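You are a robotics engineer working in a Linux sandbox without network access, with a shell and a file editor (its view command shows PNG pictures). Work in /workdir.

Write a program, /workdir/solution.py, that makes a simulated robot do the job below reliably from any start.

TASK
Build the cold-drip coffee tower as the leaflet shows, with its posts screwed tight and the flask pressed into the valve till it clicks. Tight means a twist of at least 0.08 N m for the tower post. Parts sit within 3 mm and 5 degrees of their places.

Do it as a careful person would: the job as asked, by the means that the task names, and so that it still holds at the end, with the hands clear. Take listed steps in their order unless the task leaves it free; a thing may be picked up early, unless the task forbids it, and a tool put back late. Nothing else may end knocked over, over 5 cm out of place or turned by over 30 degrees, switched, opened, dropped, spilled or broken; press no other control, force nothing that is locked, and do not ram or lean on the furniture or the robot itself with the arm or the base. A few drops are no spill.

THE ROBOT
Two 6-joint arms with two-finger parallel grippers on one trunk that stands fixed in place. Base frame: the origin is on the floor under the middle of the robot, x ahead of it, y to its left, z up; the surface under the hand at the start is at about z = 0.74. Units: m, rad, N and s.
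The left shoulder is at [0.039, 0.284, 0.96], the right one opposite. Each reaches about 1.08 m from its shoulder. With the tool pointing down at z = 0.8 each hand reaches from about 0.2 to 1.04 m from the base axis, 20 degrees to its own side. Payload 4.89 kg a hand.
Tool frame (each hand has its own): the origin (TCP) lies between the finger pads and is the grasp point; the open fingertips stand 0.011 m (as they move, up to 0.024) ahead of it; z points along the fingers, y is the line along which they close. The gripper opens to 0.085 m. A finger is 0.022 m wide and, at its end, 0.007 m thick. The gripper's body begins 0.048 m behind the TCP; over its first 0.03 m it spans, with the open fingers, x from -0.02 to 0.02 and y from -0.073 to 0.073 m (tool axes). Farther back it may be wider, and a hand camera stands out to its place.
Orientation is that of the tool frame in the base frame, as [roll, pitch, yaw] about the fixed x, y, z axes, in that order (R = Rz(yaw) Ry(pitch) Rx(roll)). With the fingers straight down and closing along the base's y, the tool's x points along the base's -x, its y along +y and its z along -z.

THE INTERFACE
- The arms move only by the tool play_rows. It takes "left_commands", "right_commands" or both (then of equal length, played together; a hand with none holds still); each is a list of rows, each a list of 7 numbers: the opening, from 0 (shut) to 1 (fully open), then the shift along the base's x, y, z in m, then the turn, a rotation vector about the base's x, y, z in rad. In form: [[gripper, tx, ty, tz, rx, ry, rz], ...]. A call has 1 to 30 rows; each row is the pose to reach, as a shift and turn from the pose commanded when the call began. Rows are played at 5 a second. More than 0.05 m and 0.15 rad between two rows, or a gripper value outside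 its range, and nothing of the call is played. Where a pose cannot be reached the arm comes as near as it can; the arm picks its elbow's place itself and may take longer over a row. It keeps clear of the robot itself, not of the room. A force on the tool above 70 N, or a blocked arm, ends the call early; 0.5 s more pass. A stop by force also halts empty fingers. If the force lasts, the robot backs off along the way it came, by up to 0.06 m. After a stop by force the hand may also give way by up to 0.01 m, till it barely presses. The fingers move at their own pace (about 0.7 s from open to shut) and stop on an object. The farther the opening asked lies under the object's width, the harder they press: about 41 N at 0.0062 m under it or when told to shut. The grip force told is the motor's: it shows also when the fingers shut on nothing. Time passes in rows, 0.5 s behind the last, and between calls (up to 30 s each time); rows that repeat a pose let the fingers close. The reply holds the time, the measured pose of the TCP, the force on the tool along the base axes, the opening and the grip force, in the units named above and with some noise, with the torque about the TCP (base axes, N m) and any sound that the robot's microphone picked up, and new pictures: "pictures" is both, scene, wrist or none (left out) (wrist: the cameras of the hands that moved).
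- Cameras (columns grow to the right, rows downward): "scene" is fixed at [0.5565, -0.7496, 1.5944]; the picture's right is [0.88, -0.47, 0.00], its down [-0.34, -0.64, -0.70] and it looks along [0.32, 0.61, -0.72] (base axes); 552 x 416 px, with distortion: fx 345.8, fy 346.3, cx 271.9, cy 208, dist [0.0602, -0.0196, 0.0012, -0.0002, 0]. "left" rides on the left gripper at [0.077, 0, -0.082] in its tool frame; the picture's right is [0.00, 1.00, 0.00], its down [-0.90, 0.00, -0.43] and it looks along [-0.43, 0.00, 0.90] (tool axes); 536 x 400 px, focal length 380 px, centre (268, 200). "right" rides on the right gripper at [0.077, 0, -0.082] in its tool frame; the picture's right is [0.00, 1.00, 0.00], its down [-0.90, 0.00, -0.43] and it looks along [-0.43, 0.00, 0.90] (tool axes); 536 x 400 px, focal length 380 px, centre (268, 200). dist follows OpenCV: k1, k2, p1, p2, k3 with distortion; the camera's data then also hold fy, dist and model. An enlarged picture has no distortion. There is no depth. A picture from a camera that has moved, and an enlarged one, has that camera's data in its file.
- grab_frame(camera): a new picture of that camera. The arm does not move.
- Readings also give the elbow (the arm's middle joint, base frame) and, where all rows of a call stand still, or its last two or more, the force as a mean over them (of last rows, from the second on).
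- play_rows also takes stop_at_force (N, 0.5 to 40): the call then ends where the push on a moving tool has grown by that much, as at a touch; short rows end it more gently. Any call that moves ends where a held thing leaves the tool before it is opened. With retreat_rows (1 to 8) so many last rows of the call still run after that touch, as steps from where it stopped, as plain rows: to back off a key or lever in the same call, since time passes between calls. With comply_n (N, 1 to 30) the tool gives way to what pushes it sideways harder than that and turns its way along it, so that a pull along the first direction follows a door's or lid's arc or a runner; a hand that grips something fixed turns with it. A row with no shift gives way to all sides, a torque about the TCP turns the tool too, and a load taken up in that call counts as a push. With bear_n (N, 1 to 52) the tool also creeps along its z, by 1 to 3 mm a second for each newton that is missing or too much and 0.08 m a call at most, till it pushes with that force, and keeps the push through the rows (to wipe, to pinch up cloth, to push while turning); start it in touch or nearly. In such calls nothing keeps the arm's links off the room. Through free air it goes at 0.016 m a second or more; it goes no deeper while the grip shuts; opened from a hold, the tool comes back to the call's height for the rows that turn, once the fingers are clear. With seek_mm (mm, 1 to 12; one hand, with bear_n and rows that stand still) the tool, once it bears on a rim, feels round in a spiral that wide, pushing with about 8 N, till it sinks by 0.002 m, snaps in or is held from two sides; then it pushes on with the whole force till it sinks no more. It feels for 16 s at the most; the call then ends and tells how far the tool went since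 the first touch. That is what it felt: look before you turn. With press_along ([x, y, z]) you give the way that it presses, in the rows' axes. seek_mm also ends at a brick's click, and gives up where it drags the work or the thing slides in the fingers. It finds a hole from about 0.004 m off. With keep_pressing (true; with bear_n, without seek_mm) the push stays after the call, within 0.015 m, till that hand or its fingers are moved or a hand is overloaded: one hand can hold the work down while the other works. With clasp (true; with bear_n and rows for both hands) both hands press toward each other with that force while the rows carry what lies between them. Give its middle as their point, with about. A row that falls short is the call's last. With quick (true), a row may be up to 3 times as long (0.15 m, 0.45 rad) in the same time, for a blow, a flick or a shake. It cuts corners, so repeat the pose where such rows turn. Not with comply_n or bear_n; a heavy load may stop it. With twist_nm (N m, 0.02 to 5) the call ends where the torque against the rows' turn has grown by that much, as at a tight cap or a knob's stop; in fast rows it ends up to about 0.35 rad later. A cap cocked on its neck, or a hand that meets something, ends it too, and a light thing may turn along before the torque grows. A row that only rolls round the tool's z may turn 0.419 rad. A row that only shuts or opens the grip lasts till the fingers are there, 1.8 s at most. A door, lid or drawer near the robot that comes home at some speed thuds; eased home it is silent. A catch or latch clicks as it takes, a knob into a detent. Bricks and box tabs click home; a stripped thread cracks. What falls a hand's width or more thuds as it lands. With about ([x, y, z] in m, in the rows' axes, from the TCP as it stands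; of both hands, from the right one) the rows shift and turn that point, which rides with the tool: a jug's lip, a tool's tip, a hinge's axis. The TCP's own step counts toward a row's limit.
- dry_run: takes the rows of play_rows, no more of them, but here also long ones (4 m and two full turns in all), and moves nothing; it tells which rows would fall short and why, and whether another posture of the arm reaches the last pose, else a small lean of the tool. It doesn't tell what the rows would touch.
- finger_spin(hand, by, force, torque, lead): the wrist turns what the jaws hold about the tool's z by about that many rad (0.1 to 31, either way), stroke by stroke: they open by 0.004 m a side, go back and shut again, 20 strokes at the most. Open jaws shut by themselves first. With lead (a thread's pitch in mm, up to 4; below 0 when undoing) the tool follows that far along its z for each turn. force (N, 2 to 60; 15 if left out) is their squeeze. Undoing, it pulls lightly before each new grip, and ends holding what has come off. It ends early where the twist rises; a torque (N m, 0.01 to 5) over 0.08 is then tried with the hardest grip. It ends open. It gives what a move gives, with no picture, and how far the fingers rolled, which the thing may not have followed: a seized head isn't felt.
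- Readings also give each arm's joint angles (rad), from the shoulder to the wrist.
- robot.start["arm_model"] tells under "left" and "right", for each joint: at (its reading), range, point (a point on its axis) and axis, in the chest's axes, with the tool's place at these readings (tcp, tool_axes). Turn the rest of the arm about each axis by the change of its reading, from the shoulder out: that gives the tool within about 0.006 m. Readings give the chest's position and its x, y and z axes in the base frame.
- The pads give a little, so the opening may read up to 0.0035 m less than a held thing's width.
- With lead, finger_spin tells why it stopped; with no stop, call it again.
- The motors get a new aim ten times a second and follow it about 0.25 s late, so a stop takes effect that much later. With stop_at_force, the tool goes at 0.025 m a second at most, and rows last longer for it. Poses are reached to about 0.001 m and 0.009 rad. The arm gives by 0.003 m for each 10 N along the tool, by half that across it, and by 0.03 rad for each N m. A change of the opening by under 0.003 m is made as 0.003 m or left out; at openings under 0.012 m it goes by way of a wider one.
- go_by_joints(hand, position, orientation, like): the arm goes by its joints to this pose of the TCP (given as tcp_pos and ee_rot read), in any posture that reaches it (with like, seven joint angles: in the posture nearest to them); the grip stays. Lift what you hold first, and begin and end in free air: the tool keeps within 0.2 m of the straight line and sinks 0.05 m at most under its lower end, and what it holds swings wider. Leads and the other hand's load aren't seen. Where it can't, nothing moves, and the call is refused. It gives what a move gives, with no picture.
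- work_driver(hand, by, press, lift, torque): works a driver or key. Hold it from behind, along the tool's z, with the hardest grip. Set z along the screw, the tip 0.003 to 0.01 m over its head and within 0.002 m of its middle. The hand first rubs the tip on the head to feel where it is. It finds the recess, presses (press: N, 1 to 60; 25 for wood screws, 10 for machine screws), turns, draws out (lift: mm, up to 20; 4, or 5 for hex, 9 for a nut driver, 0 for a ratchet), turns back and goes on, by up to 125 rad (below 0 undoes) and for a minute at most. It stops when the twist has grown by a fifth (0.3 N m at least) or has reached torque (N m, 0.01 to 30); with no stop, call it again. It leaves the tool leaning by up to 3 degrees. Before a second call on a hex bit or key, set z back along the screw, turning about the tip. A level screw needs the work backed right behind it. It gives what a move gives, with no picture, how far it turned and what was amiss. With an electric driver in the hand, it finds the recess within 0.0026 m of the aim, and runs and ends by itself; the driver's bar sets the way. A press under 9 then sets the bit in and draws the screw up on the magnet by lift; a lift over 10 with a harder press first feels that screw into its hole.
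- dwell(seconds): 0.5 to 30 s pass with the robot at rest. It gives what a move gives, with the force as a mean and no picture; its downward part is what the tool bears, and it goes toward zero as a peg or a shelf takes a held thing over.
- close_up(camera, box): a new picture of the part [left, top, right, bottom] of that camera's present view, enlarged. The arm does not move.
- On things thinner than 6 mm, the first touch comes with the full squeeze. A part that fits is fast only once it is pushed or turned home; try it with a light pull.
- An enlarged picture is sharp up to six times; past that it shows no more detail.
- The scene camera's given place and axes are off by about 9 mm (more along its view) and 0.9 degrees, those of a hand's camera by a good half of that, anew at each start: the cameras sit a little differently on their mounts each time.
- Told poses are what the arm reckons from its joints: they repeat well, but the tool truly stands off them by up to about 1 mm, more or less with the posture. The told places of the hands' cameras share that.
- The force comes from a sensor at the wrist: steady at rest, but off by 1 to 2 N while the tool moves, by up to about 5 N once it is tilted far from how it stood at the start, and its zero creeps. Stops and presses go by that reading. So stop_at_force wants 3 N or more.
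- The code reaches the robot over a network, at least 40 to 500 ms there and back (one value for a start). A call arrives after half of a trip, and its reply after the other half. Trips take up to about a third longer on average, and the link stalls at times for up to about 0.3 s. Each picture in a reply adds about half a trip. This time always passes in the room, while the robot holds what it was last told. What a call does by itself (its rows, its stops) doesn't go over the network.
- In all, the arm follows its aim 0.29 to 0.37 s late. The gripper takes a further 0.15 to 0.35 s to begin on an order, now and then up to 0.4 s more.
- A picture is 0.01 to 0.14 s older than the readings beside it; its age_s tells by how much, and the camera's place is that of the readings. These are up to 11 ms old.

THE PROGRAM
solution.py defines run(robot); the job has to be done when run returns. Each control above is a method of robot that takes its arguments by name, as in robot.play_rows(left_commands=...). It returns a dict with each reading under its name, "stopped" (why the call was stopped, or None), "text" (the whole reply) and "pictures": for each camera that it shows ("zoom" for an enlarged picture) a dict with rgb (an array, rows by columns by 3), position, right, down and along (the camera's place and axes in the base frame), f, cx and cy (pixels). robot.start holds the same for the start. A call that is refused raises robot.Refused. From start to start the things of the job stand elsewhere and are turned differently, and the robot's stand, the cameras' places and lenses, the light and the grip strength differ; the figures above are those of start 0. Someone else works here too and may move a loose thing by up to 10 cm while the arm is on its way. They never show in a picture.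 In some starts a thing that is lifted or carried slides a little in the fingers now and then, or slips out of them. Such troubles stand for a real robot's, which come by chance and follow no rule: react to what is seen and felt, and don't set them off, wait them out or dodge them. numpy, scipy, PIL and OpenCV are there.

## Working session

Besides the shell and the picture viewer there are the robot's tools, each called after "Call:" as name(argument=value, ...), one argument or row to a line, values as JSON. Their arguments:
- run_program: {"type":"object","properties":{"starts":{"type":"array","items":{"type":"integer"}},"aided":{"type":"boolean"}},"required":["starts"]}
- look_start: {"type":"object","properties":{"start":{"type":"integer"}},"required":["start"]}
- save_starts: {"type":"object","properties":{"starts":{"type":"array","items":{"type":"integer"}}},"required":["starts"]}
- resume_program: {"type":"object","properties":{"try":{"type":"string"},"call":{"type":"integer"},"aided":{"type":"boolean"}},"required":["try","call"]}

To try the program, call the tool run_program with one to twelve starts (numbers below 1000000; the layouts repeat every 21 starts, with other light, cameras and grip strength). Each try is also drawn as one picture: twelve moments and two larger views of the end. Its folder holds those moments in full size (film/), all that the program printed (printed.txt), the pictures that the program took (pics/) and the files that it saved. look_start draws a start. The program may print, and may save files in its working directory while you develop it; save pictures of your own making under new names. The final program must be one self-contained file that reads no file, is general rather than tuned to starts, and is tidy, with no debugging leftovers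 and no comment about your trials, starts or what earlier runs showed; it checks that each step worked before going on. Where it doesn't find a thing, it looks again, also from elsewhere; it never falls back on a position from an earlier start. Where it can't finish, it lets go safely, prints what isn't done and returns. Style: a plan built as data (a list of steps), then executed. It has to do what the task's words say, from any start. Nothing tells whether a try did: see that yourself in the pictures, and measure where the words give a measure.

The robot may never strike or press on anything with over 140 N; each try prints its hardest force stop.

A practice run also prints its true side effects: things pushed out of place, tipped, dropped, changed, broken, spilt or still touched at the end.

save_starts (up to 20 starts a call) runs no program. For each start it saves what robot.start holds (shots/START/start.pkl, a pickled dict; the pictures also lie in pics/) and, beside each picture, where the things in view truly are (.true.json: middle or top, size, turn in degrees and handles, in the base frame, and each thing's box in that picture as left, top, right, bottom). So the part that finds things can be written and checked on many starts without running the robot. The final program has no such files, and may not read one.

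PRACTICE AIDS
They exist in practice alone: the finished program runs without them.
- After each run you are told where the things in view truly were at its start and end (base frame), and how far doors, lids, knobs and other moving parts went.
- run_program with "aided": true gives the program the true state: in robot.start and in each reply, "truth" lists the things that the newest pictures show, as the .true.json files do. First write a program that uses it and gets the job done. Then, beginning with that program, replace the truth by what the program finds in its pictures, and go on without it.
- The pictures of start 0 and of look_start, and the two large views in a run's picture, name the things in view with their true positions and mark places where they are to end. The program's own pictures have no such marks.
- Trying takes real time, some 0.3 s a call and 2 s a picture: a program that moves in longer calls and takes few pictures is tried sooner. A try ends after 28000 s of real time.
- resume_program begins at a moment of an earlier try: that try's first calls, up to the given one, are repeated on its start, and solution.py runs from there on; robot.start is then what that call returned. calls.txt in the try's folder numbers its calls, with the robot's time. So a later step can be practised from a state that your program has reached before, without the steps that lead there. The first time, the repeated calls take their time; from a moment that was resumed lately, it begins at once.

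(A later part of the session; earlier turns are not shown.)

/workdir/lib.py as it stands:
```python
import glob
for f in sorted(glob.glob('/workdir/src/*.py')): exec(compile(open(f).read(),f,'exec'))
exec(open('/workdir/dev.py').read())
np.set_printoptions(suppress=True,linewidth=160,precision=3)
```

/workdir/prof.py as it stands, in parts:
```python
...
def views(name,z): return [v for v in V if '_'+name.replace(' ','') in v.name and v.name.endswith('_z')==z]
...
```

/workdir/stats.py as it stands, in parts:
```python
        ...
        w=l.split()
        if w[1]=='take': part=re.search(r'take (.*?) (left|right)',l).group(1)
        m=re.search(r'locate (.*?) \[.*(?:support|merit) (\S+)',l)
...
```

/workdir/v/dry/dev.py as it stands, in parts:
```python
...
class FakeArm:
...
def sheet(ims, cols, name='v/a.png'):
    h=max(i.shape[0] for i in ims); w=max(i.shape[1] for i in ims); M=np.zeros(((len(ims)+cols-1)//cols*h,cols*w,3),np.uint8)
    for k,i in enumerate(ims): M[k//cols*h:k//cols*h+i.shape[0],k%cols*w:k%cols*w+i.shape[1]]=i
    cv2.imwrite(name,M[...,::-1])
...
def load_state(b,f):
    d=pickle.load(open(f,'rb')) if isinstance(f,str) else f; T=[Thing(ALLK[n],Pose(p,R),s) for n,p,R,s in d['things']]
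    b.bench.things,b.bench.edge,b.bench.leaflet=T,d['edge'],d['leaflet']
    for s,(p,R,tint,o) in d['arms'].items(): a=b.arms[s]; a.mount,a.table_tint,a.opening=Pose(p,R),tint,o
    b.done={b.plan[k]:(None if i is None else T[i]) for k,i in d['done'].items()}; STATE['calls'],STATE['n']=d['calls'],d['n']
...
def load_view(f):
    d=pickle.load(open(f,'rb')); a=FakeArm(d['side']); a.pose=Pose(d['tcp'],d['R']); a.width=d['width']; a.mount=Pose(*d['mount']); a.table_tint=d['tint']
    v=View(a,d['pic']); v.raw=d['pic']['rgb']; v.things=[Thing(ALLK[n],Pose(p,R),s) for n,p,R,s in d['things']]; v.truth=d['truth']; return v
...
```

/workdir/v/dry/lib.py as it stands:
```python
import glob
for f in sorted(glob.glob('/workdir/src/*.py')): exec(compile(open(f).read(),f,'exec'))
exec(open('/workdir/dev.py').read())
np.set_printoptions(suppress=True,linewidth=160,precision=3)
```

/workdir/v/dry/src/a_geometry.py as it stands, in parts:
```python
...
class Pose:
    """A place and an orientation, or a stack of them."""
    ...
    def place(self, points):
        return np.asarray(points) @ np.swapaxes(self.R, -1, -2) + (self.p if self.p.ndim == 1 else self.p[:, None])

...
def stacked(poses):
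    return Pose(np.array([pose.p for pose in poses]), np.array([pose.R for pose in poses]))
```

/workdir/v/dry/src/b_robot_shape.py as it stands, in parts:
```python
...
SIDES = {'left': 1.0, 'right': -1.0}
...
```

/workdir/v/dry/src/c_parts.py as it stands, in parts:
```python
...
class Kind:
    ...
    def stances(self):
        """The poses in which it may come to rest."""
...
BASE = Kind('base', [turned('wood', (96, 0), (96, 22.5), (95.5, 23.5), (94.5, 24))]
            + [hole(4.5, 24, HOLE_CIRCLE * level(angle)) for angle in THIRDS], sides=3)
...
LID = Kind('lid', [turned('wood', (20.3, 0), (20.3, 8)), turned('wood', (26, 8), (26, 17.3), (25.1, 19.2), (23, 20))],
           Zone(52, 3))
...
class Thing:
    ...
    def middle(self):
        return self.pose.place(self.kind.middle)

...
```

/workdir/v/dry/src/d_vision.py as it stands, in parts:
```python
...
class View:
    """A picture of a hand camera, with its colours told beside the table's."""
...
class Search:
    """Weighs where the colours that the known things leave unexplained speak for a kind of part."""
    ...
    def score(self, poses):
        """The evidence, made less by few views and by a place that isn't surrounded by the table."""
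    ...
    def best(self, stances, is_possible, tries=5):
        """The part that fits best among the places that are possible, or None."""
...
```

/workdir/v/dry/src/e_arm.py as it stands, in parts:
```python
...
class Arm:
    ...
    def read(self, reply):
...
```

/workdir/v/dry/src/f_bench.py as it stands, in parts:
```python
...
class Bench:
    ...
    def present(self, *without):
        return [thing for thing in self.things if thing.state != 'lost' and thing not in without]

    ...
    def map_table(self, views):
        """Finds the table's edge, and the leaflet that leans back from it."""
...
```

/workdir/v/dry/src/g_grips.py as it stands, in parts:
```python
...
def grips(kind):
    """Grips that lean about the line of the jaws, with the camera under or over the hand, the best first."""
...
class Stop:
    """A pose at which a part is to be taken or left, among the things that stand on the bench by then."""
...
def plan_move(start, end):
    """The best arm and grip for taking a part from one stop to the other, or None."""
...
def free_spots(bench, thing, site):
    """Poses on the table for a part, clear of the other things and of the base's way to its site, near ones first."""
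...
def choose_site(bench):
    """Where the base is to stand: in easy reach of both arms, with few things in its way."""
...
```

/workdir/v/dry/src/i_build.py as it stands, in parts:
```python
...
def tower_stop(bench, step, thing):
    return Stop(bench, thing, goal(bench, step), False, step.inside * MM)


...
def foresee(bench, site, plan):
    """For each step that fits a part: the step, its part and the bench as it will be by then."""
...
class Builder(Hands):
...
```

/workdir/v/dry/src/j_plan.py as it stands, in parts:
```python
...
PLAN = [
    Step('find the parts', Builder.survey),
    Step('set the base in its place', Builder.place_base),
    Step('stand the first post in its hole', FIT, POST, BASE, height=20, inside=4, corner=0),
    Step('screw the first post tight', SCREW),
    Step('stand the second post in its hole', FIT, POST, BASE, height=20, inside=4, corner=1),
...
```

```bash
cd /workdir; grep -n -B3 -A3 "left the tool" runs/023_start3/trace.txt | cut -c1-330; grep -n -B3 -A3 "left the tool" runs/023_start0/trace.txt | cut -c1-330; grep -h -o "'heard': '[a-z ]*'" runs/023_start*/trace.txt | sort | uniq -c; ls runs/023_start3/film
```

```text
349-      off [-0.3  0.1  0. ] [-1.9  3.7  4.3]
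350-184 t852 r play_r 8 [ 0.  0. 80.] p [ 625.  -214.1  923.4] F [-0.4  0.  -2.9] T [-0.02, -0.09, 0.01] w47.5 
351-      off [ 0.1 -0.2  0.1] [-1.9  3.7  4.3]
352:185 t856 r play_r 22 [ 79.5 159.5 255.6] p [ 638.2 -202.2  961.1] F [-0.3 -0.6 -1. ] T [0.08, -0.06, 0.0] w40.3 {'stopped': 'stopped in row 4 (right hand): the held thing left the tool; the commanded pose is now the measured one', 'heard': 'thud', 'stopped in ro
353-186 t858 r play_r 6 [-54.9  22.6  87.9] p [ 583.1 -180.  1049.2] F [-0.7  0.2 -0.8] T [-0.04, -0.1, 0.02] w84.7 {'heard': 'thud, thud'}
354-      off [-0.2 -0.4  0.2] [ 4.2  1.  -0.4]
355-187 t860 r play_r 1 [0. 0. 0.] p [ 583.4 -180.1 1048.9] F [-0.9  0.1 -1. ] T [-0.01, -0.14, 0.0] w84.7 
250-      off [ 0.  -0.4  0.2] [0.1 0.7 2. ]
251-131 t463 l play_r 8 [ 0.  0. 80.] p [ 871.9  330.8 1093.2] F [ 0.   0.1 -0.1] T [-0.02, 0.02, 0.0] w10.5 
252-      off [-0.3 -0.3  1. ] [0.1 0.7 2. ]
253:132 t464 l play_r 20 [-132.2 -197.2    7.9] p [ 871.5  330.  1092.3] F [ 0.5 -0.3  0.5] T [0.03, 0.1, 0.03] w4.4 {'stopped': 'stopped in row 1 (left hand): the held thing left the tool; the commanded pose is now the measured one', 'stopped in row 1 (left hand)': 
254-133 t466 l play_r 4 [-22.5 -22.4 -39.4] p [ 849.2  308.  1053. ] F [-0.2 -0.5  0.4] T [0.07, 0.01, 0.03] w84.8 
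255-      off [0.2 0.4 0.1] [ 0.8 -2.8 -0.1]
256-134 t467 l play_r 1 [0. 0. 0.] p [ 849.2  307.9 1053. ] F [-0.1 -0.3  0.3] T [0.04, 0.02, 0.02] w84.8 
      2 'heard': 'snap'
      1 'heard': 'thud'
00_0s.png
01_28s.png
02_58s.png
03_101s.png
04_129s.png
05_181s.png
06_246s.png
07_326s.png
08_423s.png
09_692s.png
10_890s.png
11_1087s.png
```

```bash
cd /workdir; sed -n 84,113p runs/023_start1/log.txt | cut -c1-200; grep -E "^(22[3-9]|23[0-2]) " runs/023_start1/trace.txt | cut -c1-220; grep -n "thud" runs/023_start*/calls.txt | cut -c1-200 | head; head -c 600 runs/023_start1/calls.txt; grep -h "thud" runs/023_start*/trace.txt | cut -c1-250
```

```text
198/47   lower False [-0.2 -0.4 16.4] push [0.4 0.6 0.2]
200/47   lower False [0.1 -0.5 8.4] push [0.3 0.6 0.3]
202/47   lower True [-0.1 -0.3 2.7] push [0.3 0.3 0.2]
204/47   lower True [0.0 -0.5 0.2] push [0.5 -0.0 3.3]
207/48 confirm carafe [0.6 0.6 -0.0] merit 0.50 0.31 67
207/48 == step 9 put the funnel on the carafe t 806.70 cpu 109 MB 287
207/48 take funnel right tilt 0.00 under
209/49 locate funnel [0.4 0.9 -0.0] tilt 0.00 merit 1.00
212/49   width 53.60 force [-1.5 -0.2 0.9]
213/50     true-est *funne [-0.5  0.4  0. ] t0
213/50   stands 1.00 [-0.1 0.2 0.0] 1.00 0.17 0.16 0.10 0.36
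216/51     true-est *funne [-1.2  0.3 -0.4] t0
216/51   hold was 1.00 scan 0:0.92 0:0.92 7:0.14 12:0.10 15:0.07 20:0.08 24:0.08 28:0.09
216/51   tower [-0.1 -0.1] -0.01 support 0.65 414
216/51   bearer [0.6 0.3] merit 0.52 66
220/52     true-est *funne [-0.4  1.3 -0.2] t0
220/52   hold was 1.00 scan 0:0.91 0:0.91 8:0.16 12:0.13 16:0.09 20:0.10 24:0.10 29:0.10
220/52   tower [0.0 -0.2] -0.02 support 0.64 446
220/52   bearer [0.7 0.5] merit 0.57 84
224/52   lower False [0.7 0.3 16.8] push [0.2 -0.4 -0.4]
226/52   lower False [0.3 0.4 7.7] push [0.3 -0.1 0.4]
228/52   lower True [-0.1 0.1 -0.6] push [0.1 -0.4 3.0]
231/53 confirm funnel [-0.2 0.3 -0.0] merit 0.23 0.00 53
233/54   tower [0.4 0.4] -0.36 support 0.75 537
233/54 confirm funnel [1.2 0.4 0.0] merit 0.22 0.00 47
235/55     true-est caraf [-2.  -0.7  0. ] t0
235/55   tower [-0.8 0.2] 0.30 support 0.78 594
235/55 confirm funnel [0.2 0.3 0.0] merit 0.18 0.08 24
237/56   tower [1.2 -1.2] 0.11 support 0.74 496
237/56 TROUBLE the funnel did not stay in its place
223 t846 r play_r 11 [  0.   0. -40.] p [714.  -19.1 891.6] F [-1.2 -0.2  0.1] T [0.04, -0.17, 0.01] w53.3 
224 t848 r play_r 3 [-0. -0. -0.] p [714.  -19.1 891.8] F [-1.2 -0.3  0.1] T [0.05, -0.18, 0.01] w53.3 
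225 t849 r play_r 3 [ 0.   0.  -8.8] p [713.6 -19.  882.5] F [-1.   0.1  0.7] T [-0.01, -0.15, 0.01] w53.3 
226 t850 r play_r 3 [-0. -0. -0.] p [713.6 -19.  882.7] F [-1.  -0.2  0.7] T [0.03, -0.14, 0.01] w53.3 
227 t853 r play_r 7 [  0.    0.  -12.7] p [713.3 -19.3 874.4] F [-1.4 -0.4  2.2] T [0.02, -0.16, 0.0] w53.3 {'stopped': "stopped in row 7 (right hand): the force on the tool changed by as much as was asked; the commanded
228 t854 r play_r 3 [-0. -0. -1.] p [713.3 -19.3 874.4] F [-1.1 -0.4  3.6] T [0.03, -0.1, 0.01] w53.3 
229 t856 r play_r 2 [0. 0. 0.] p [713.4 -19.3 873.6] F [-1.  -0.4  1.1] T [0.05, -0.14, 0.02] w62.3 
230 t859 r play_r 15 [ 1.000e-01 -0.000e+00  2.168e+02] p [ 713.3  -19.6 1090.6] F [-1.2 -0.2  0. ] T [0.03, -0.16, -0.01] w62.3 
231 t860 r play_r 1 [0. 0. 0.] p [ 713.3  -19.6 1090.3] F [-1.4 -0.2  0. ] T [0.03, -0.18, -0.01] w62.3 
232 t864 r play_r 12 [-46.5 -80.4 -55.8] p [ 666.7 -100.  1035.1] F [-1.1  0.   0.1] T [0.0, -0.16, -0.11] w85.3 
1 1.4 s play_rows
2 3.0 s play_rows
3 6.2 s play_rows
4 8.2 s play_rows
5 9.2 s play_rows
6 12.2 s play_rows
7 13.2 s play_rows
8 18.1 s play_rows
9 20.3 s play_rows
10 21.4 s play_rows
11 24.3 s play_rows
12 25.3 s play_rows
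13 30.2 s play_rows
14 31.9 s play_rows
15 34.0 s play_rows
16 35.0 s play_rows
17 38.0 s play_rows
18 39.0 s play_rows
19 43.9 s play_rows
20 46.1 s play_rows
21 47.1 s play_rows
22 50.2 s play_rows
23 51.2 s play_rows
24 69.6 s play_rows
25 70.6 s play_rows
26 75.3 s play_rows
27 76.3 s play_rows
28 81.0 s play_rows
29 82.1 s play_rows
30 84.2 s play_rows
31 85.2 s play185 t856 r play_r 22 [ 79.5 159.5 255.6] p [ 638.2 -202.2  961.1] F [-0.3 -0.6 -1. ] T [0.08, -0.06, 0.0] w40.3 {'stopped': 'stopped in row 4 (right hand): the held thing left the tool; the commanded pose is now the measured one', 'heard': 'thud', 's
186 t858 r play_r 6 [-54.9  22.6  87.9] p [ 583.1 -180.  1049.2] F [-0.7  0.2 -0.8] T [-0.04, -0.1, 0.02] w84.7 {'heard': 'thud, thud'}
```

```bash
cd /workdir; rm -f v/a.png; cat > t.py <<'EOF'
exec(open('lib.py').read())
ims=[]
for s,n in ((1,52),(1,53),(3,0),(0,0)):
    if n==0:
        import re
        L=open('runs/023_start%d/log.txt'%s).read().splitlines()
        k=[l for l in L if 'TROUBLE' in l][0]; n=int(k.split()[0].split('/')[1])+1
    v=load_view('runs/023_start%d/view%03d.pkl'%(s,n)); ims.append(v.raw[::-1,::-1]); print(s,n)
sheet(ims,2)
EOF
python3 t.py
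```

```text
1 52
1 53
3 46
0 22
```

View /workdir/v/a.png

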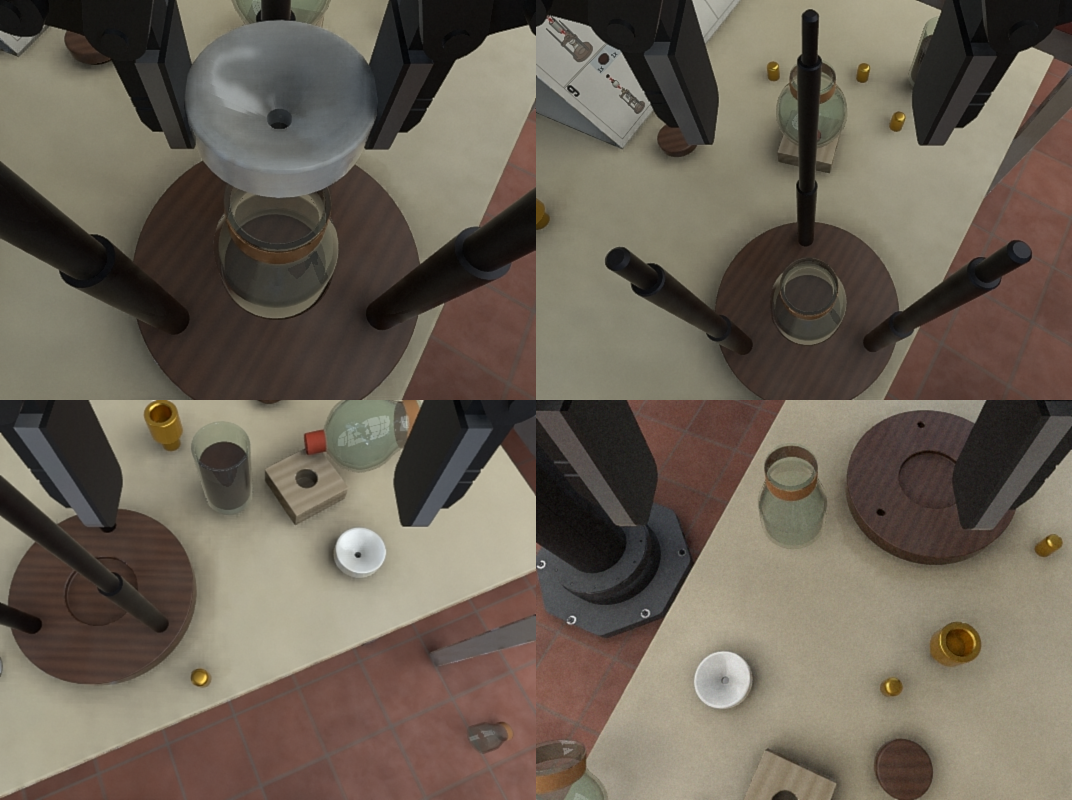

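```bash
cd /workdir; ls runs/023_start6/state*; rm -f v/a.png; cat >> dev.py <<'EOF'
def builder_of(f):
    b=Builder.__new__(Builder); b.bench,b.plan,b.arms=Bench(),PLAN,{s:FakeArm(s) for s in SIDES}; load_state(b,f); return b
def plan_view(bench,marks=(),size=700):
    im=np.full((int(size*.62),size,3),230,np.uint8); k=size/1.5
    px=lambda p:np.c_[(0.85-p[:,1])*k,(1.3-p[:,0])*k].round().astype(np.int32)
    cv2.polylines(im,[px(bench.edge)],True,(0,0,0))
    for d in bench.leaflet: cv2.line(im,*map(tuple,px(np.array([d[:3]-d[3:6]*d[7],d[:3]+d[3:6]*d[7]])).tolist()),(180,180,255))
    for t in bench.present():
        for s in t.kind.solids: cv2.polylines(im,[cv2.convexHull(px(t.pose.place(s.points)))],True,(160,60,0))
        cv2.putText(im,t.kind.name[:3],tuple(px(t.middle[None])[0].tolist()),0,0.4,(0,0,200))
    for m in marks: cv2.polylines(im,[px(np.atleast_2d(m))],False,(0,160,0),2) if np.ndim(m)>1 else cv2.circle(im,tuple(px(m[None])[0].tolist()),3,(255,0,0),-1)
    return im
def desc(m): return '%s%d%s:%.1f'%(m.side[0],np.degrees(np.arccos(-m.grip.tool.R[2,2])).round(),'u' if m.grip.tool.R[2,0]<=0 else 'o',m.cost) if m else 'NONE'
EOF
cat > t.py <<'EOF'
exec(open('lib.py').read())
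B=builder_of('runs/023_start6/state01_67.pkl'); b=B.bench; site=choose_site(b)
for step,thing,later,part in foresee(b,site,PLAN):
    if thing.kind is LID:
        print(thing.pose.p, desc(plan_move(Stop(later,part,part.pose,True),tower_stop(later,step,part))))
        spots=list(free_spots(b,thing,site)); start=Stop(b,thing,thing.pose,True); end=tower_stop(later,step,part)
        print('start',[(s,round(float(start.best(s,g)[0]),1)) for g in grips(LID)[:6] for s in SIDES])
        print('end',[(s,round(np.degrees(np.arccos(-g.tool.R[2,2]))),round(float(end.best(s,g)[0]),1)) for g in grips(LID) for s in SIDES])
        for p in spots[:6]: print(p.p,desc(plan_move(Stop(later,part,p,True),end)),desc(plan_move(start,Stop(b,thing,p,False))))
sheet([plan_view(b,[site]+[p.p for p in spots],1000)],1)
EOF
python3 t.py
```

```text
runs/023_start6/state00_0.pkl
runs/023_start6/state01_52.pkl
runs/023_start6/state01_67.pkl
[0.689 0.105 0.74 ] l25o:0.9
start [('left', inf), ('right', inf), ('left', inf), ('right', inf), ('left', inf), ('right', inf), ('left', inf), ('right', inf), ('left', inf), ('right', inf), ('left', inf), ('right', inf)]
end [('left', 0, inf), ('right', 0, inf), ('left', 12, 1.5), ('right', 12, 1.5), ('left', 12, 1.3), ('right', 12, 1.3), ('left', 25, 0.4), ('right', 25, 0.4), ('left', 35, 0.5), ('right', 35, 0.5), ('left', 45, 0.5), ('right', 45, 0.5), ('left', 25, 0.4), ('right', 25, 0.4), ('left', 55, 0.5), ('right', 55, 0.5), ('left', 65, 1.1), ('right', 65, 1.1), ('left', 35, 0.4), ('right', 35, 0.4), ('left', 75, 1.9), ('right', 75, 1.9), ('left', 45, 0.4), ('right', 45, 0.4), ('left', 90, inf), ('right', 90, inf), ('left', 55, 0.4), ('right', 55, 0.4), ('left', 65, 0.4), ('right', 65, 0.4), ('left', 75, 0.4), ('right', 75, 0.4), ('left', 90, 0.4), ('right',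 90, 0.4)]
[0.715 0.295 0.74 ] l25o:1.2 NONE
[0.775 0.295 0.74 ] l25o:1.2 NONE
[0.655 0.325 0.74 ] l25o:1.2 NONE
[0.715 0.355 0.74 ] l25o:1.2 NONE
[0.775 0.355 0.74 ] l25o:1.2 NONE
[0.61 0.37 0.74] l25o:1.2 NONE
```

View /workdir/v/a.png

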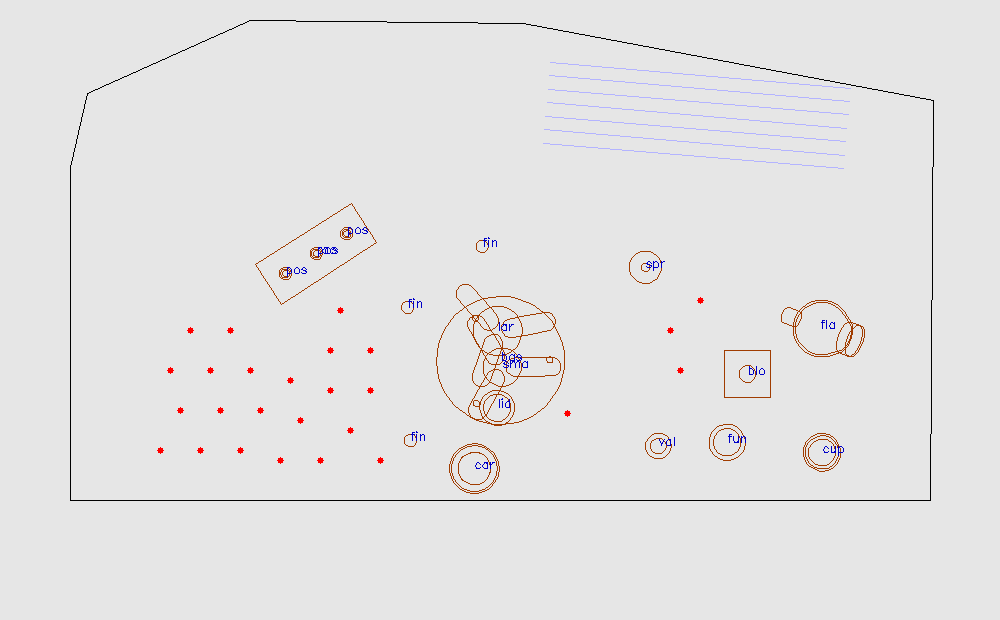

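```bash
cd /workdir; cat survey_test.py ds.py; rm -f v/a.png; cat > t.py <<'EOF'
exec(open('lib.py').read())
ims=[]
for n in range(1,10):
    v=load_view('runs/023_start6/view%03d.pkl'%n); ims.append(cv2.resize(v.raw[::-1,::-1],None,fx=.75,fy=.75)); print(n,v.table,v.arm.table_tint)
sheet(ims,3)
for t in v.truth: print(t['name'],t['centre'])
EOF
python3 t.py
```

```text
exec(open('lib.py').read())
import sys,resource
STATE['quiet']=True
for d in sys.argv[1:]:
    t0=time.process_time(); arms={s:FakeArm(s) for s in SIDES}; views=[]; truth={}
    last=int(open('runs/%s/log.txt'%d).read().split('\n')[1].split()[0].split('/')[1]) if 'mounts' in open('runs/%s/log.txt'%d).read().split('\n')[1] else 20
    def nxt():
        k=pickle.load(open('runs/%s/view%03d.pkl'%(d,len(views)+1),'rb')); a=arms[k['side']]; a.pose=Pose(k['tcp'],k['R']); a.width=k['width']; views.append(View(a,k['pic']))
        for x in k['truth'] or []: truth[x['name'],round(x['centre'][0],2),round(x['centre'][1],2)]=x
    b=Bench()
    for _ in range(8): nxt()
    b.map_table(views); b.take_stock(views); b.calibrate(views); miss=[k.name for k in b.missing()]
    while len(views)<last: nxt()
    if miss: b.take_stock(views)
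    b.calibrate(views); b.refit(views); b.calibrate(views); b.map_table(views)
    T=true_things(truth.values()); print(d,'missing',miss,[k.name for k in b.missing()],'cpu',round(time.process_time()-t0),'MB',resource.getrusage(0).ru_maxrss//1024)
    out=[]
    for t in b.things:
        c=[u for u in T if u.kind is t.kind]
        if c:
            u=min(c,key=lambda u:norm(u.middle-t.middle)); e=(t.middle-u.middle)/MM
            if norm(e)>2.5 or t.kind is FLASK: out.append('%s %s tilt %.1f/%.1f'%(t.kind.name,e.round(1),np.degrees(t.pose.tilt),np.degrees(u.pose.tilt)))
    print('   ',*out,sep='; ')
exec(open('/workdir/lib.py').read())
DIRS=['runs/016_start1']+['runs/017_start%d'%s for s in (0,2,5,8,11,14,17)]+['runs/014_start3']
def dataset(d, calibrate=True):
    import os
    arms={s:FakeArm(s) for s in SIDES}; S=load_views(d+'/*_survey.pkl',arms); C=load_views(d+'/*_cal.pkl',arms)
    T=true_things(pickle.load(open(d+'/truth.pkl','rb')))
    if calibrate:
        if not os.path.exists(d+'/mounts.npy'):
            L=[Thing(t.kind,t.pose) for t in T]
            B=[loose_body(t) for t in L if t.kind in (BASE,LARGE_HOLDER,SMALL_HOLDER,LID,FUNNEL,SPREADER,VALVE,FINIAL)]
            fit(B[:1],S+C,L,reaches=(16,12),arms=list(arms.values())); fit(B,S+C,L,arms=list(arms.values()))
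            print(d,[round(b.support,2).item() for b in B])
            np.save(d+'/mounts.npy',[np.r_[a.mount.p,turn_of(a.mount.R)] for a in arms.values()])
        for a,m in zip(arms.values(),np.load(d+'/mounts.npy')): a.mount=Pose(m[:3],turn(m[3:]))
    return arms,S,C,T
1 [ 5.051  0.035 -0.111] [ 0.037 -0.108]
2 [ 5.016  0.044 -0.129] [ 0.037 -0.108]
3 [ 5.037  0.047 -0.12 ] [ 0.037 -0.108]
4 [ 5.01   0.035 -0.11 ] [ 0.037 -0.108]
5 [ 5.088  0.061 -0.163] [ 0.065 -0.165]
6 [ 4.974  0.058 -0.161] [ 0.065 -0.165]
7 [ 4.995  0.054 -0.154] [ 0.065 -0.165]
8 [ 5.033  0.059 -0.159] [ 0.065 -0.165]
9 [ 5.075  0.059 -0.157] [ 0.065 -0.165]
weighted tower base [0.76, 0.1, 0.752]
brass finial [0.931, 0.127, 0.751]
brass finial [0.84, 0.239, 0.751]
brass finial [0.62, 0.015, 0.751]
large cup holder [0.675, 0.318, 0.747]
small cup holder [0.648, 0.619, 0.747]
glass carafe [0.602, 0.135, 0.79]
china funnel [0.638, -0.24, 0.751]
grounds cup [0.622, -0.382, 0.789]
drip spreader [0.9, -0.118, 0.762]
drip valve [0.632, -0.137, 0.766]
flask lid [0.815, -0.118, 0.75]
tower post [0.891, 0.423, 0.894]
tower post [0.921, 0.377, 0.894]
tower post [0.95, 0.331, 0.894]
water flask [0.809, -0.38, 0.781]
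```

View /workdir/v/a.png

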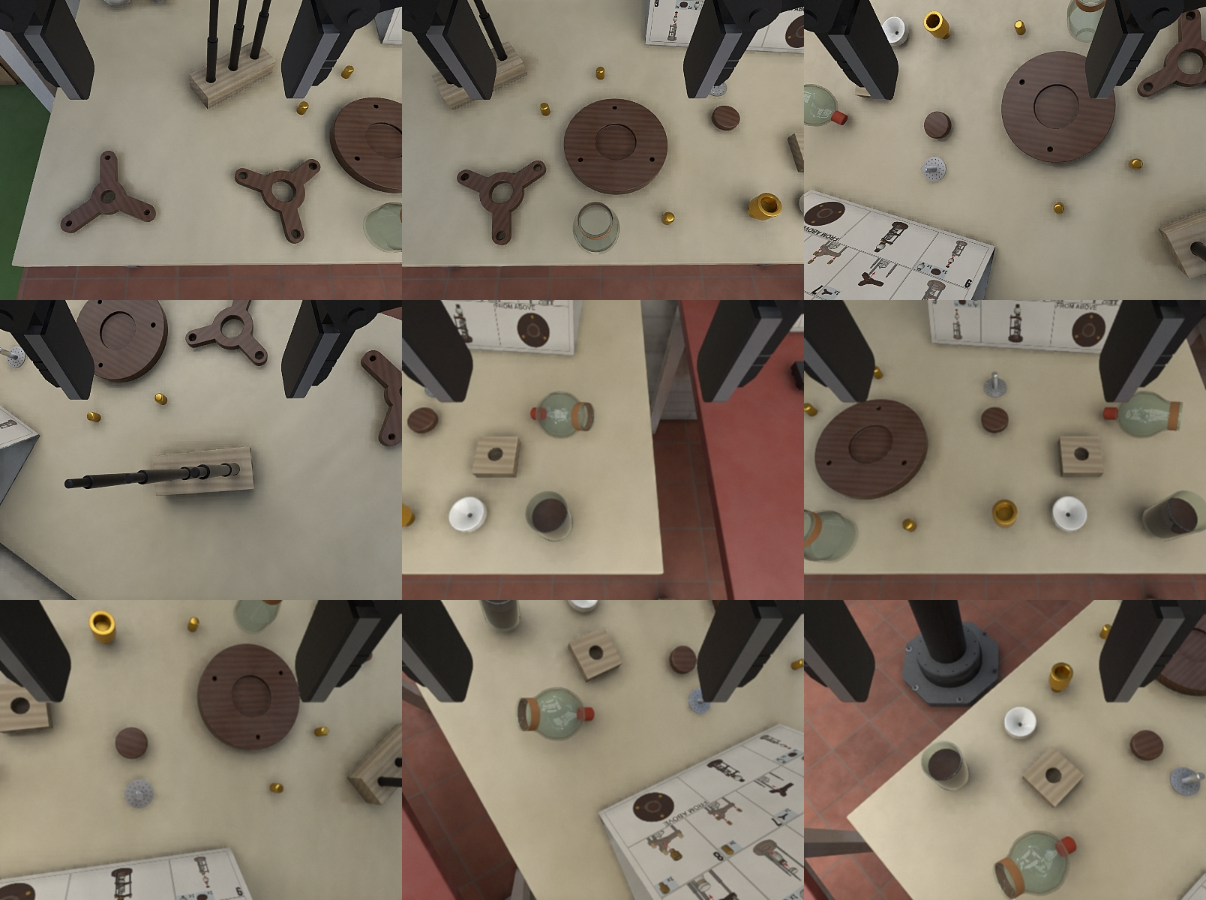

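```bash
cd /workdir; cat > t.py <<'EOF'
exec(open('lib.py').read())
import sys
for d in ['023_start%d'%s for s in range(8)]:
    arms={s:FakeArm(s) for s in SIDES}; views=[]
    for n in range(1,9):
        k=pickle.load(open('runs/%s/view%03d.pkl'%(d,n),'rb')); a=arms[k['side']]; a.pose=Pose(k['tcp'],k['R']); a.width=k['width']; views.append(View(a,k['pic']))
    b=Bench(); b.map_table(views)
    S=Search(BASE,views,[]); r=S.refit
    def refit(t):
        body=r(t); print(d,t.pose.p,'support %.2f snug %.2f score %.2f'%(body.support,body.snugness,S.score(stacked([t.pose]))[0])); return body
    S.refit=refit; S.best(stances(BASE,False),b.is_on_table,2)
EOF
python3 t.py
```

```text
023_start0 [0.758 0.097 0.74 ] support 0.59 snug 0.44 score 0.88
023_start0 [0.758 0.097 0.74 ] support 0.58 snug 0.44 score 0.89
023_start1 [0.802 0.082 0.74 ] support 0.32 snug 0.36 score 0.73
023_start1 [0.803 0.083 0.74 ] support 0.41 snug 0.41 score 0.72
023_start2 [ 0.789 -0.038  0.74 ] support 0.36 snug 0.36 score 0.78
023_start2 [ 0.788 -0.038  0.74 ] support 0.37 snug 0.36 score 0.82
023_start3 [0.936 0.129 0.74 ] support 0.42 snug 0.42 score 0.68
023_start3 [0.936 0.129 0.74 ] support 0.38 snug 0.43 score 0.68
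023_start4 [0.798 0.012 0.74 ] support 0.41 snug 0.43 score 0.67
023_start4 [0.798 0.013 0.74 ] support 0.52 snug 0.52 score 0.68
023_start5 [0.785 0.069 0.74 ] support 0.36 snug 0.34 score 0.78
023_start5 [0.784 0.07  0.74 ] support 0.33 snug 0.35 score 0.75
023_start6 [0.761 0.106 0.74 ] support 0.23 snug 0.28 score 0.74
023_start6 [0.76  0.108 0.74 ] support 0.25 snug 0.26 score 0.76
023_start7 [0.848 0.014 0.74 ] support 0.34 snug 0.33 score 0.85
023_start7 [0.847 0.013 0.74 ] support 0.34 snug 0.35 score 0.85
```

```bash
cd /workdir; grep -v true-est runs/023_start3/log.txt | grep -B8 -A3 "slipped" | cut -c1-160; grep -h "^[0-9/]* take" runs/023_start*/log.txt | cut -d' ' -f3- | sed -E 's/ (left|right)//' | sort | uniq -c; grep -h SLID runs/02[0-3]_start*/log.txt | cut -c1-100; grep -c SLID runs/023_start*/log.txt; grep -h "TROUBLE" runs/02[0-3]_start*/log.txt | cut -d' ' -f3- | sort | uniq -c
```

```text
169/42 == step 7 screw the third post tight t 717.80 cpu 118 MB 282
174/42 screwed right the twist at the wrist rose to the torque asked for 19.15 [-0.3 -0.6 -3.3]
177/43   tower [0.5 0.8] 0.22 support 0.82 409
177/43 == step 8 put the carafe in the recess t 830.60 cpu 119 MB 282
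177/43 take carafe right tilt 0.00 under
179/44 locate carafe [-0.1 1.1 -0.0] tilt 0.00 merit 0.76
182/44   width 47.50 force [-0.6 -0.6 -0.4]
183/45   stands 0.68 [-0.0 -0.3 0.0] 0.68 0.19 0.21 0.11 0.30
185/45 TROUBLE the carafe slipped out of the fingers
185/45 == step 8 put the carafe in the recess t 855.80 cpu 123 MB 282
214/57 TROUBLE the carafe is nowhere in view
214/57 == step 8 put the carafe in the recess t 953.90 cpu 137 MB 282
      9 carafe tilt 0.00 under
      5 cup tilt 0.00 under
      8 finial tilt 0.00 under
      2 finial tilt 12.00 over
      3 finial tilt 25.00 over
      5 flask tilt 25.00 over
      1 flask tilt 65.00 under
      8 funnel tilt 0.00 under
      1 large holder tilt 0.00 under
      5 large holder tilt 25.00 under
      2 lid tilt 25.00 over
     10 post tilt 12.00 over
     11 post tilt 25.00 over
      2 post tilt 55.00 over
      3 small holder tilt 0.00 under
      6 spreader tilt 0.00 under
      2 valve tilt 12.00 over
      2 valve tilt 25.00 over
99/28   SLID
144/33   SLID
190/38   SLID
90/26   SLID
125/31   SLID
157/32   SLID
101/28   SLID
148/33   SLID
84/28   SLID [-0.0 0.0 -1.6] [0.0 0.0 0.0]
95/29   SLID [-0.0 0.0 1.8] [0.0 0.0 0.0]
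230/54   SLID [0.2 -0.0 -3.5] [0.0 -4.0 0.0]
233/55   SLID [0.4 -0.1 -4.0] [0.0 -4.5 0.0]
104/31   SLID [-0.0 0.0 -1.6] [0.0 -0.0 0.0]
283/61   SLID [0.8 -1.2 -6.7] [-0.0 -7.5 -0.0]
286/62   SLID [-0.7 0.0 -3.5] [0.0 -4.6 0.0]
240/55   SLID [0.2 0.2 -0.3] [0.0 1.1 0.0]
370/78   SLID [-0.0 0.0 -2.9] [0.0 -0.0 0.0]
316/63   SLID [-1.7 -0.4 0.2] [0.0 2.2 0.0]
475/92   SLID [-0.0 0.0 4.0] [0.0 -0.0 0.0]
175/44   SLID [2.1 6.4 -0.7] [-0.0 -4.2 -0.0]
329/52   SLID [-0.4 -1.2 0.8] [0.0 3.8 0.0]
runs/023_start0/log.txt:0
runs/023_start1/log.txt:0
runs/023_start2/log.txt:1
runs/023_start3/log.txt:0
runs/023_start4/log.txt:1
runs/023_start5/log.txt:1
runs/023_start6/log.txt:0
runs/023_start7/log.txt:2
      1 no clear way for the right arm
      2 no grip takes the post to its place
      1 no grip takes the spreader to its place
      4 no way to put the lid aside
      1 the carafe did not stay in its place
      3 the carafe is not where it was
      4 the carafe is nowhere in view
      1 the carafe slipped out of the fingers
      1 the fingers did not close on the carafe
      1 the fingers met something on their way to the small holder
      4 the flask is not where it was
      1 the funnel did not stay in its place
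      1 the funnel is nowhere in view
      1 the post did not come tight
      1 the post does not go into its place
      3 the post is not where it was
      2 the post is out of reach
      1 the post slipped out of the fingers
      1 the right arm fell short
      2 the spreader did not stay in its place
      5 the spreader is nowhere in view
      8 the tower is not where it was
```

```bash
cd /workdir; rm -f v/a.png; cat > t.py <<'EOF'
exec(open('lib.py').read())
ims=[]
for n in range(23,60):
    try: v=load_view('runs/023_start0/view%03d.pkl'%n)
    except: break
    p=[(t['centre'],t['tilt'],t['yaw']) for t in v.truth if t['name']=='tower post' and t['tilt']>5]
    if p and len(ims)<4: ims.append(v.raw[::-1,::-1]); print(n,p,[t for t in v.truth if t['name']=='tower post' and t['tilt']>5][0].keys())
sheet(ims,2)
EOF
python3 t.py;  grep -v true-est runs/023_start0/log.txt | grep -A30 "slipped" | cut -c1-160; ls runs/023_start0/state*
```

```text
38 [([0.684, 0.281, 0.762], 92, -17.0)] dict_keys(['name', 'centre', 'size', 'yaw', 'tilt', 'foot_top_z'])
39 [([0.684, 0.281, 0.762], 92, -17.0)] dict_keys(['name', 'centre', 'size', 'yaw', 'tilt', 'foot_top_z'])
40 [([0.684, 0.281, 0.762], 92, -17.0)] dict_keys(['name', 'centre', 'size', 'yaw', 'tilt', 'foot_top_z'])
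41 [([0.684, 0.281, 0.762], 92, -17.0)] dict_keys(['name', 'centre', 'size', 'yaw', 'tilt', 'foot_top_z'])
132/37 TROUBLE the post slipped out of the fingers
132/37 == step 4 stand the second post in its hole t 463.60 cpu 103 MB 281
140/41 found again post [0.741 0.430 0.773] tilt 89.40
140/41 take post left tilt 12.00 over
143/42 locate post [-0.3 -0.0 -0.0] tilt 0.00 merit 0.93
146/42   width 12.80 force [-0.4 0.8 0.0]
147/43   stands 0.92 [-0.6 -0.1 -0.1] 0.92 0.95 0.92 0.52 0.86
150/44   hold was 0.97 scan -0:0.87 4:0.77 7:0.70 11:0.64 16:0.57 19:0.62 23:0.58 27:0.65
150/44   tower [0.0 0.8] -0.41 support 1.00 121
154/44   gauge [-0.3 -1.0 0.2]
158/44   lower True [-0.3 -0.6 -0.3] push [-0.7 -0.7 3.0]
161/45 confirm post [-0.0 -1.0 -0.0] merit 0.80 0.78 68
161/45 == step 5 screw the second post tight t 526.40 cpu 110 MB 281
164/45 screwed left the twist at the wrist rose to the torque asked for 18.57 [-2.1 -0.6 -3.2]
167/46   tower [-1.0 -1.5] -0.40 support 0.79 368
167/46 == step 6 stand the third post in its hole t 609.40 cpu 111 MB 281
167/46 take post left tilt 55.00 over
169/47 locate post [15.2 6.8 -0.0] tilt 89.40 merit 0.16
169/47 TROUBLE the post is not where it was
169/47 == step 6 stand the third post in its hole t 620.10 cpu 116 MB 281
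177/51 found again post [0.737 0.346 0.773] tilt 92.73
177/51 take post left tilt 55.00 over
179/52 locate post [-19.8 3.6 0.0] tilt 92.73 merit 0.27
179/52 TROUBLE the post is not where it was
179/52 == step 6 stand the third post in its hole t 645.90 cpu 124 MB 281
187/56 found again post [0.712 0.349 0.749] tilt 91.06
187/56 TROUBLE no grip takes the post to its place
187/56 == step 6 stand the third post in its hole t 661.90 cpu 292 MB 281
187/56 TROUBLE no grip takes the post to its place
runs/023_start0/state00_0.pkl
runs/023_start0/state01_50.pkl
runs/023_start0/state01_59.pkl
runs/023_start0/state02_91.pkl
runs/023_start0/state03_117.pkl
runs/023_start0/state04_124.pkl
runs/023_start0/state04_132.pkl
runs/023_start0/state05_161.pkl
runs/023_start0/state06_167.pkl
runs/023_start0/state06_169.pkl
runs/023_start0/state06_179.pkl
runs/023_start0/state06_187.pkl
```

View /workdir/v/a.png

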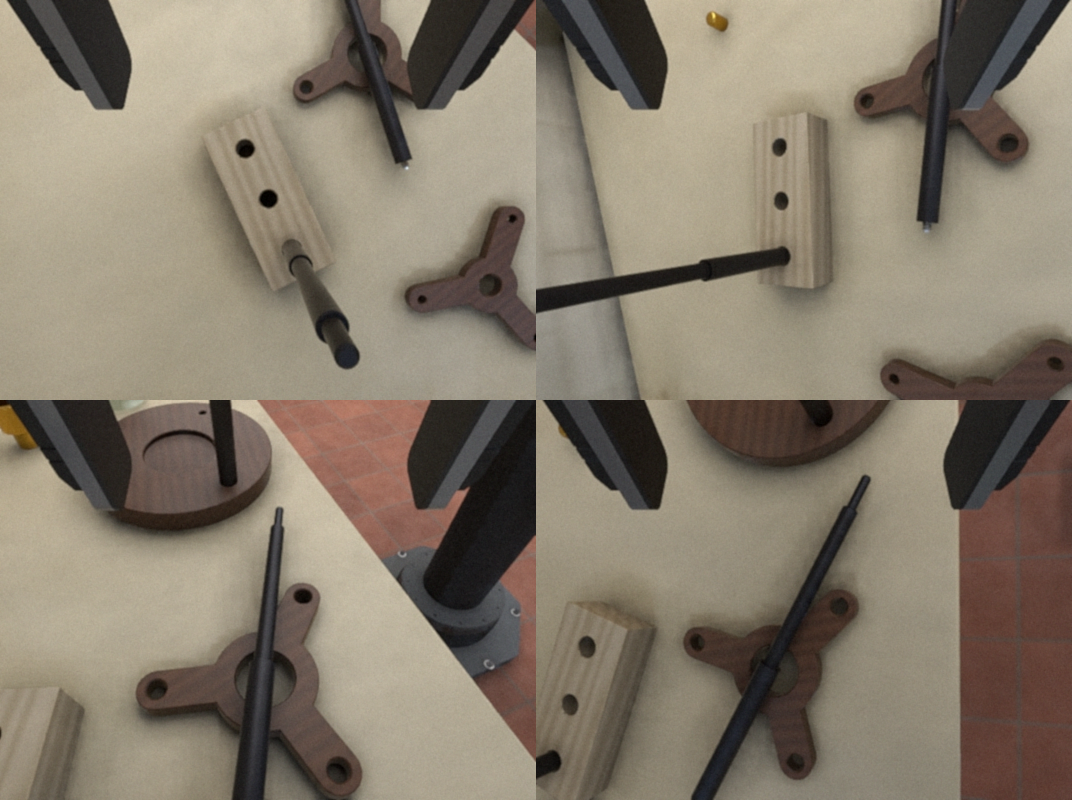

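```bash
cd /workdir; grep -H -E "gone|found again|TROUBLE" runs/023_start[0257]/log.txt | cut -c1-130 | head -30; grep -h screwed runs/02[23]_start*/log.txt | awk '{print $(NF-3)}' | sort -n | tr '\n' ' '; echo; grep -h "press" runs/023_start2/log.txt | cut -c1-110 | head -32; cat stats.py
```

```text
runs/023_start0/log.txt:58/21 TROUBLE the fingers did not close on the carafe
runs/023_start0/log.txt:67/25 found again carafe [0.630 -0.001 0.790] tilt 0.00
runs/023_start0/log.txt:132/37 TROUBLE the post slipped out of the fingers
runs/023_start0/log.txt:140/41 found again post [0.741 0.430 0.773] tilt 89.40
runs/023_start0/log.txt:169/47 TROUBLE the post is not where it was
runs/023_start0/log.txt:177/51 found again post [0.737 0.346 0.773] tilt 92.73
runs/023_start0/log.txt:179/52 TROUBLE the post is not where it was
runs/023_start0/log.txt:187/56 found again post [0.712 0.349 0.749] tilt 91.06
runs/023_start0/log.txt:187/56 TROUBLE no grip takes the post to its place
runs/023_start0/log.txt:187/56 TROUBLE no grip takes the post to its place
runs/023_start7/log.txt:471/68 TROUBLE the spreader did not stay in its place
runs/023_start7/log.txt:478/71 gone: spreader
runs/023_start7/log.txt:508/82 TROUBLE the spreader is nowhere in view
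runs/023_start7/log.txt:546/98 TROUBLE the spreader is nowhere in view
runs/023_start7/log.txt:582/114 TROUBLE the spreader is nowhere in view
18.48 18.48 18.48 18.54 18.54 18.57 18.57 18.59 18.61 18.61 18.62 18.64 18.67 18.68 18.68 18.68 18.69 18.73 18.75 18.75 18.75 18.80 18.85 18.88 18.92 19.15 19.15 19.15 19.15 
410/83 == step 18 press the flask into the valve till it clicks t 1245.10 cpu 140 MB 284
428/86   press [-0.3 -0.6 3.6] [-0.1 1.1 4.8] 46.80 None
429/86   press [-0.1 -0.6 3.6] [-1.1 0.8 6.8] 46.80 None
430/86   press [-0.2 -0.5 3.5] [-0.3 1.1 8.2] 46.80 None
431/86   press [-0.2 -0.5 3.5] [-0.2 1.2 8.4] 46.80 None
432/86   press [-0.2 -0.6 3.5] [-1.2 0.9 10.5] 46.80 None
433/86   press [0.0 -0.5 3.5] [-1.4 0.8 12.1] 46.80 None
434/86   press [-0.0 -0.6 3.4] [-0.7 1.6 13.8] 46.80 None
435/86   press [-0.0 -0.4 3.3] [-0.7 1.3 15.4] 46.80 None
436/86   press [0.4 -0.3 3.3] [-0.4 1.4 17.1] 46.80 None
437/86   press [0.4 -0.1 3.3] [-0.2 1.2 18.8] 46.80 None
438/86   press [0.5 -0.1 3.1] [-0.1 1.1 20.6] 46.80 None
439/86   press [0.4 0.6 2.0] [-0.1 2.2 21.0] 46.80 snap
440/86   press [0.7 0.9 2.0] [0.5 2.0 22.2] 46.80 None
441/86   press [0.5 0.6 -0.0] [0.7 1.1 20.2] 46.80 None
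442/86   press [0.6 0.8 -0.0] [0.9 1.1 21.7] 46.80 None
443/86   press [0.7 1.0 -0.3] [1.3 1.3 23.2] 46.80 None
444/86   press [0.9 0.8 -0.5] [0.2 2.0 23.4] 46.80 None
445/86   press [1.0 0.7 -0.6] [1.3 1.6 25.6] 46.80 None
446/86   press [1.4 0.8 -0.7] [-0.4 0.9 27.1] 46.80 None
447/86   press [1.5 0.9 -0.7] [0.5 1.2 29.0] 46.80 None
448/86   press [1.8 1.0 -0.8] [-0.4 0.9 30.6] 46.80 None
449/86   press [2.1 1.1 -0.8] [-0.3 1.0 32.5] 46.80 None
450/86   press [2.3 1.0 -0.9] [0.0 1.1 34.3] 46.80 None
451/86   press [2.3 1.1 -0.9] [0.4 1.3 36.0] 46.80 None
452/86   press [2.4 1.3 -1.1] [0.8 1.5 37.9] 47.20 None
453/86   press [2.6 1.3 -1.2] [1.2 1.7 39.8] 47.20 None
import sys,re,glob,collections
import numpy as np
D=collections.defaultdict(list)
for f in sorted(sum([glob.glob('runs/%s_*/log.txt'%a) for a in sys.argv[1:]],[])):
    part=None
    for l in open(f):
        w=l.split()
        if w[1]=='take': part=re.search(r'take (.*?) (left|right)',l).group(1)
        m=re.search(r'locate (.*?) \[.*(?:support|merit) (\S+)',l)
        if m: D['locate',m.group(1)].append(float(m.group(2)))
        if w[1]=='stands': D['stands',part].append(float(w[2]))
        if w[1]=='tower': D['tower marks',part].append(int(w[-1])); D['tower support',part].append(float(w[-2]))
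        m=re.search(r'confirm (.*?) \[.*merit (\S+)',l)
        if m: D['confirm',m.group(1)].append(float(m.group(2)))
        if w[1]=='width': D['width',part].append(float(w[2]))
last=None
for k in sorted(D,key=str):
    if k[0]!=last: print('\n'+k[0],end=': '); last=k[0]
    print('%s %g/%g/%g'%(k[1],*np.round(np.percentile(D[k],[0,50,100]),2)),end='; ')
print()
```

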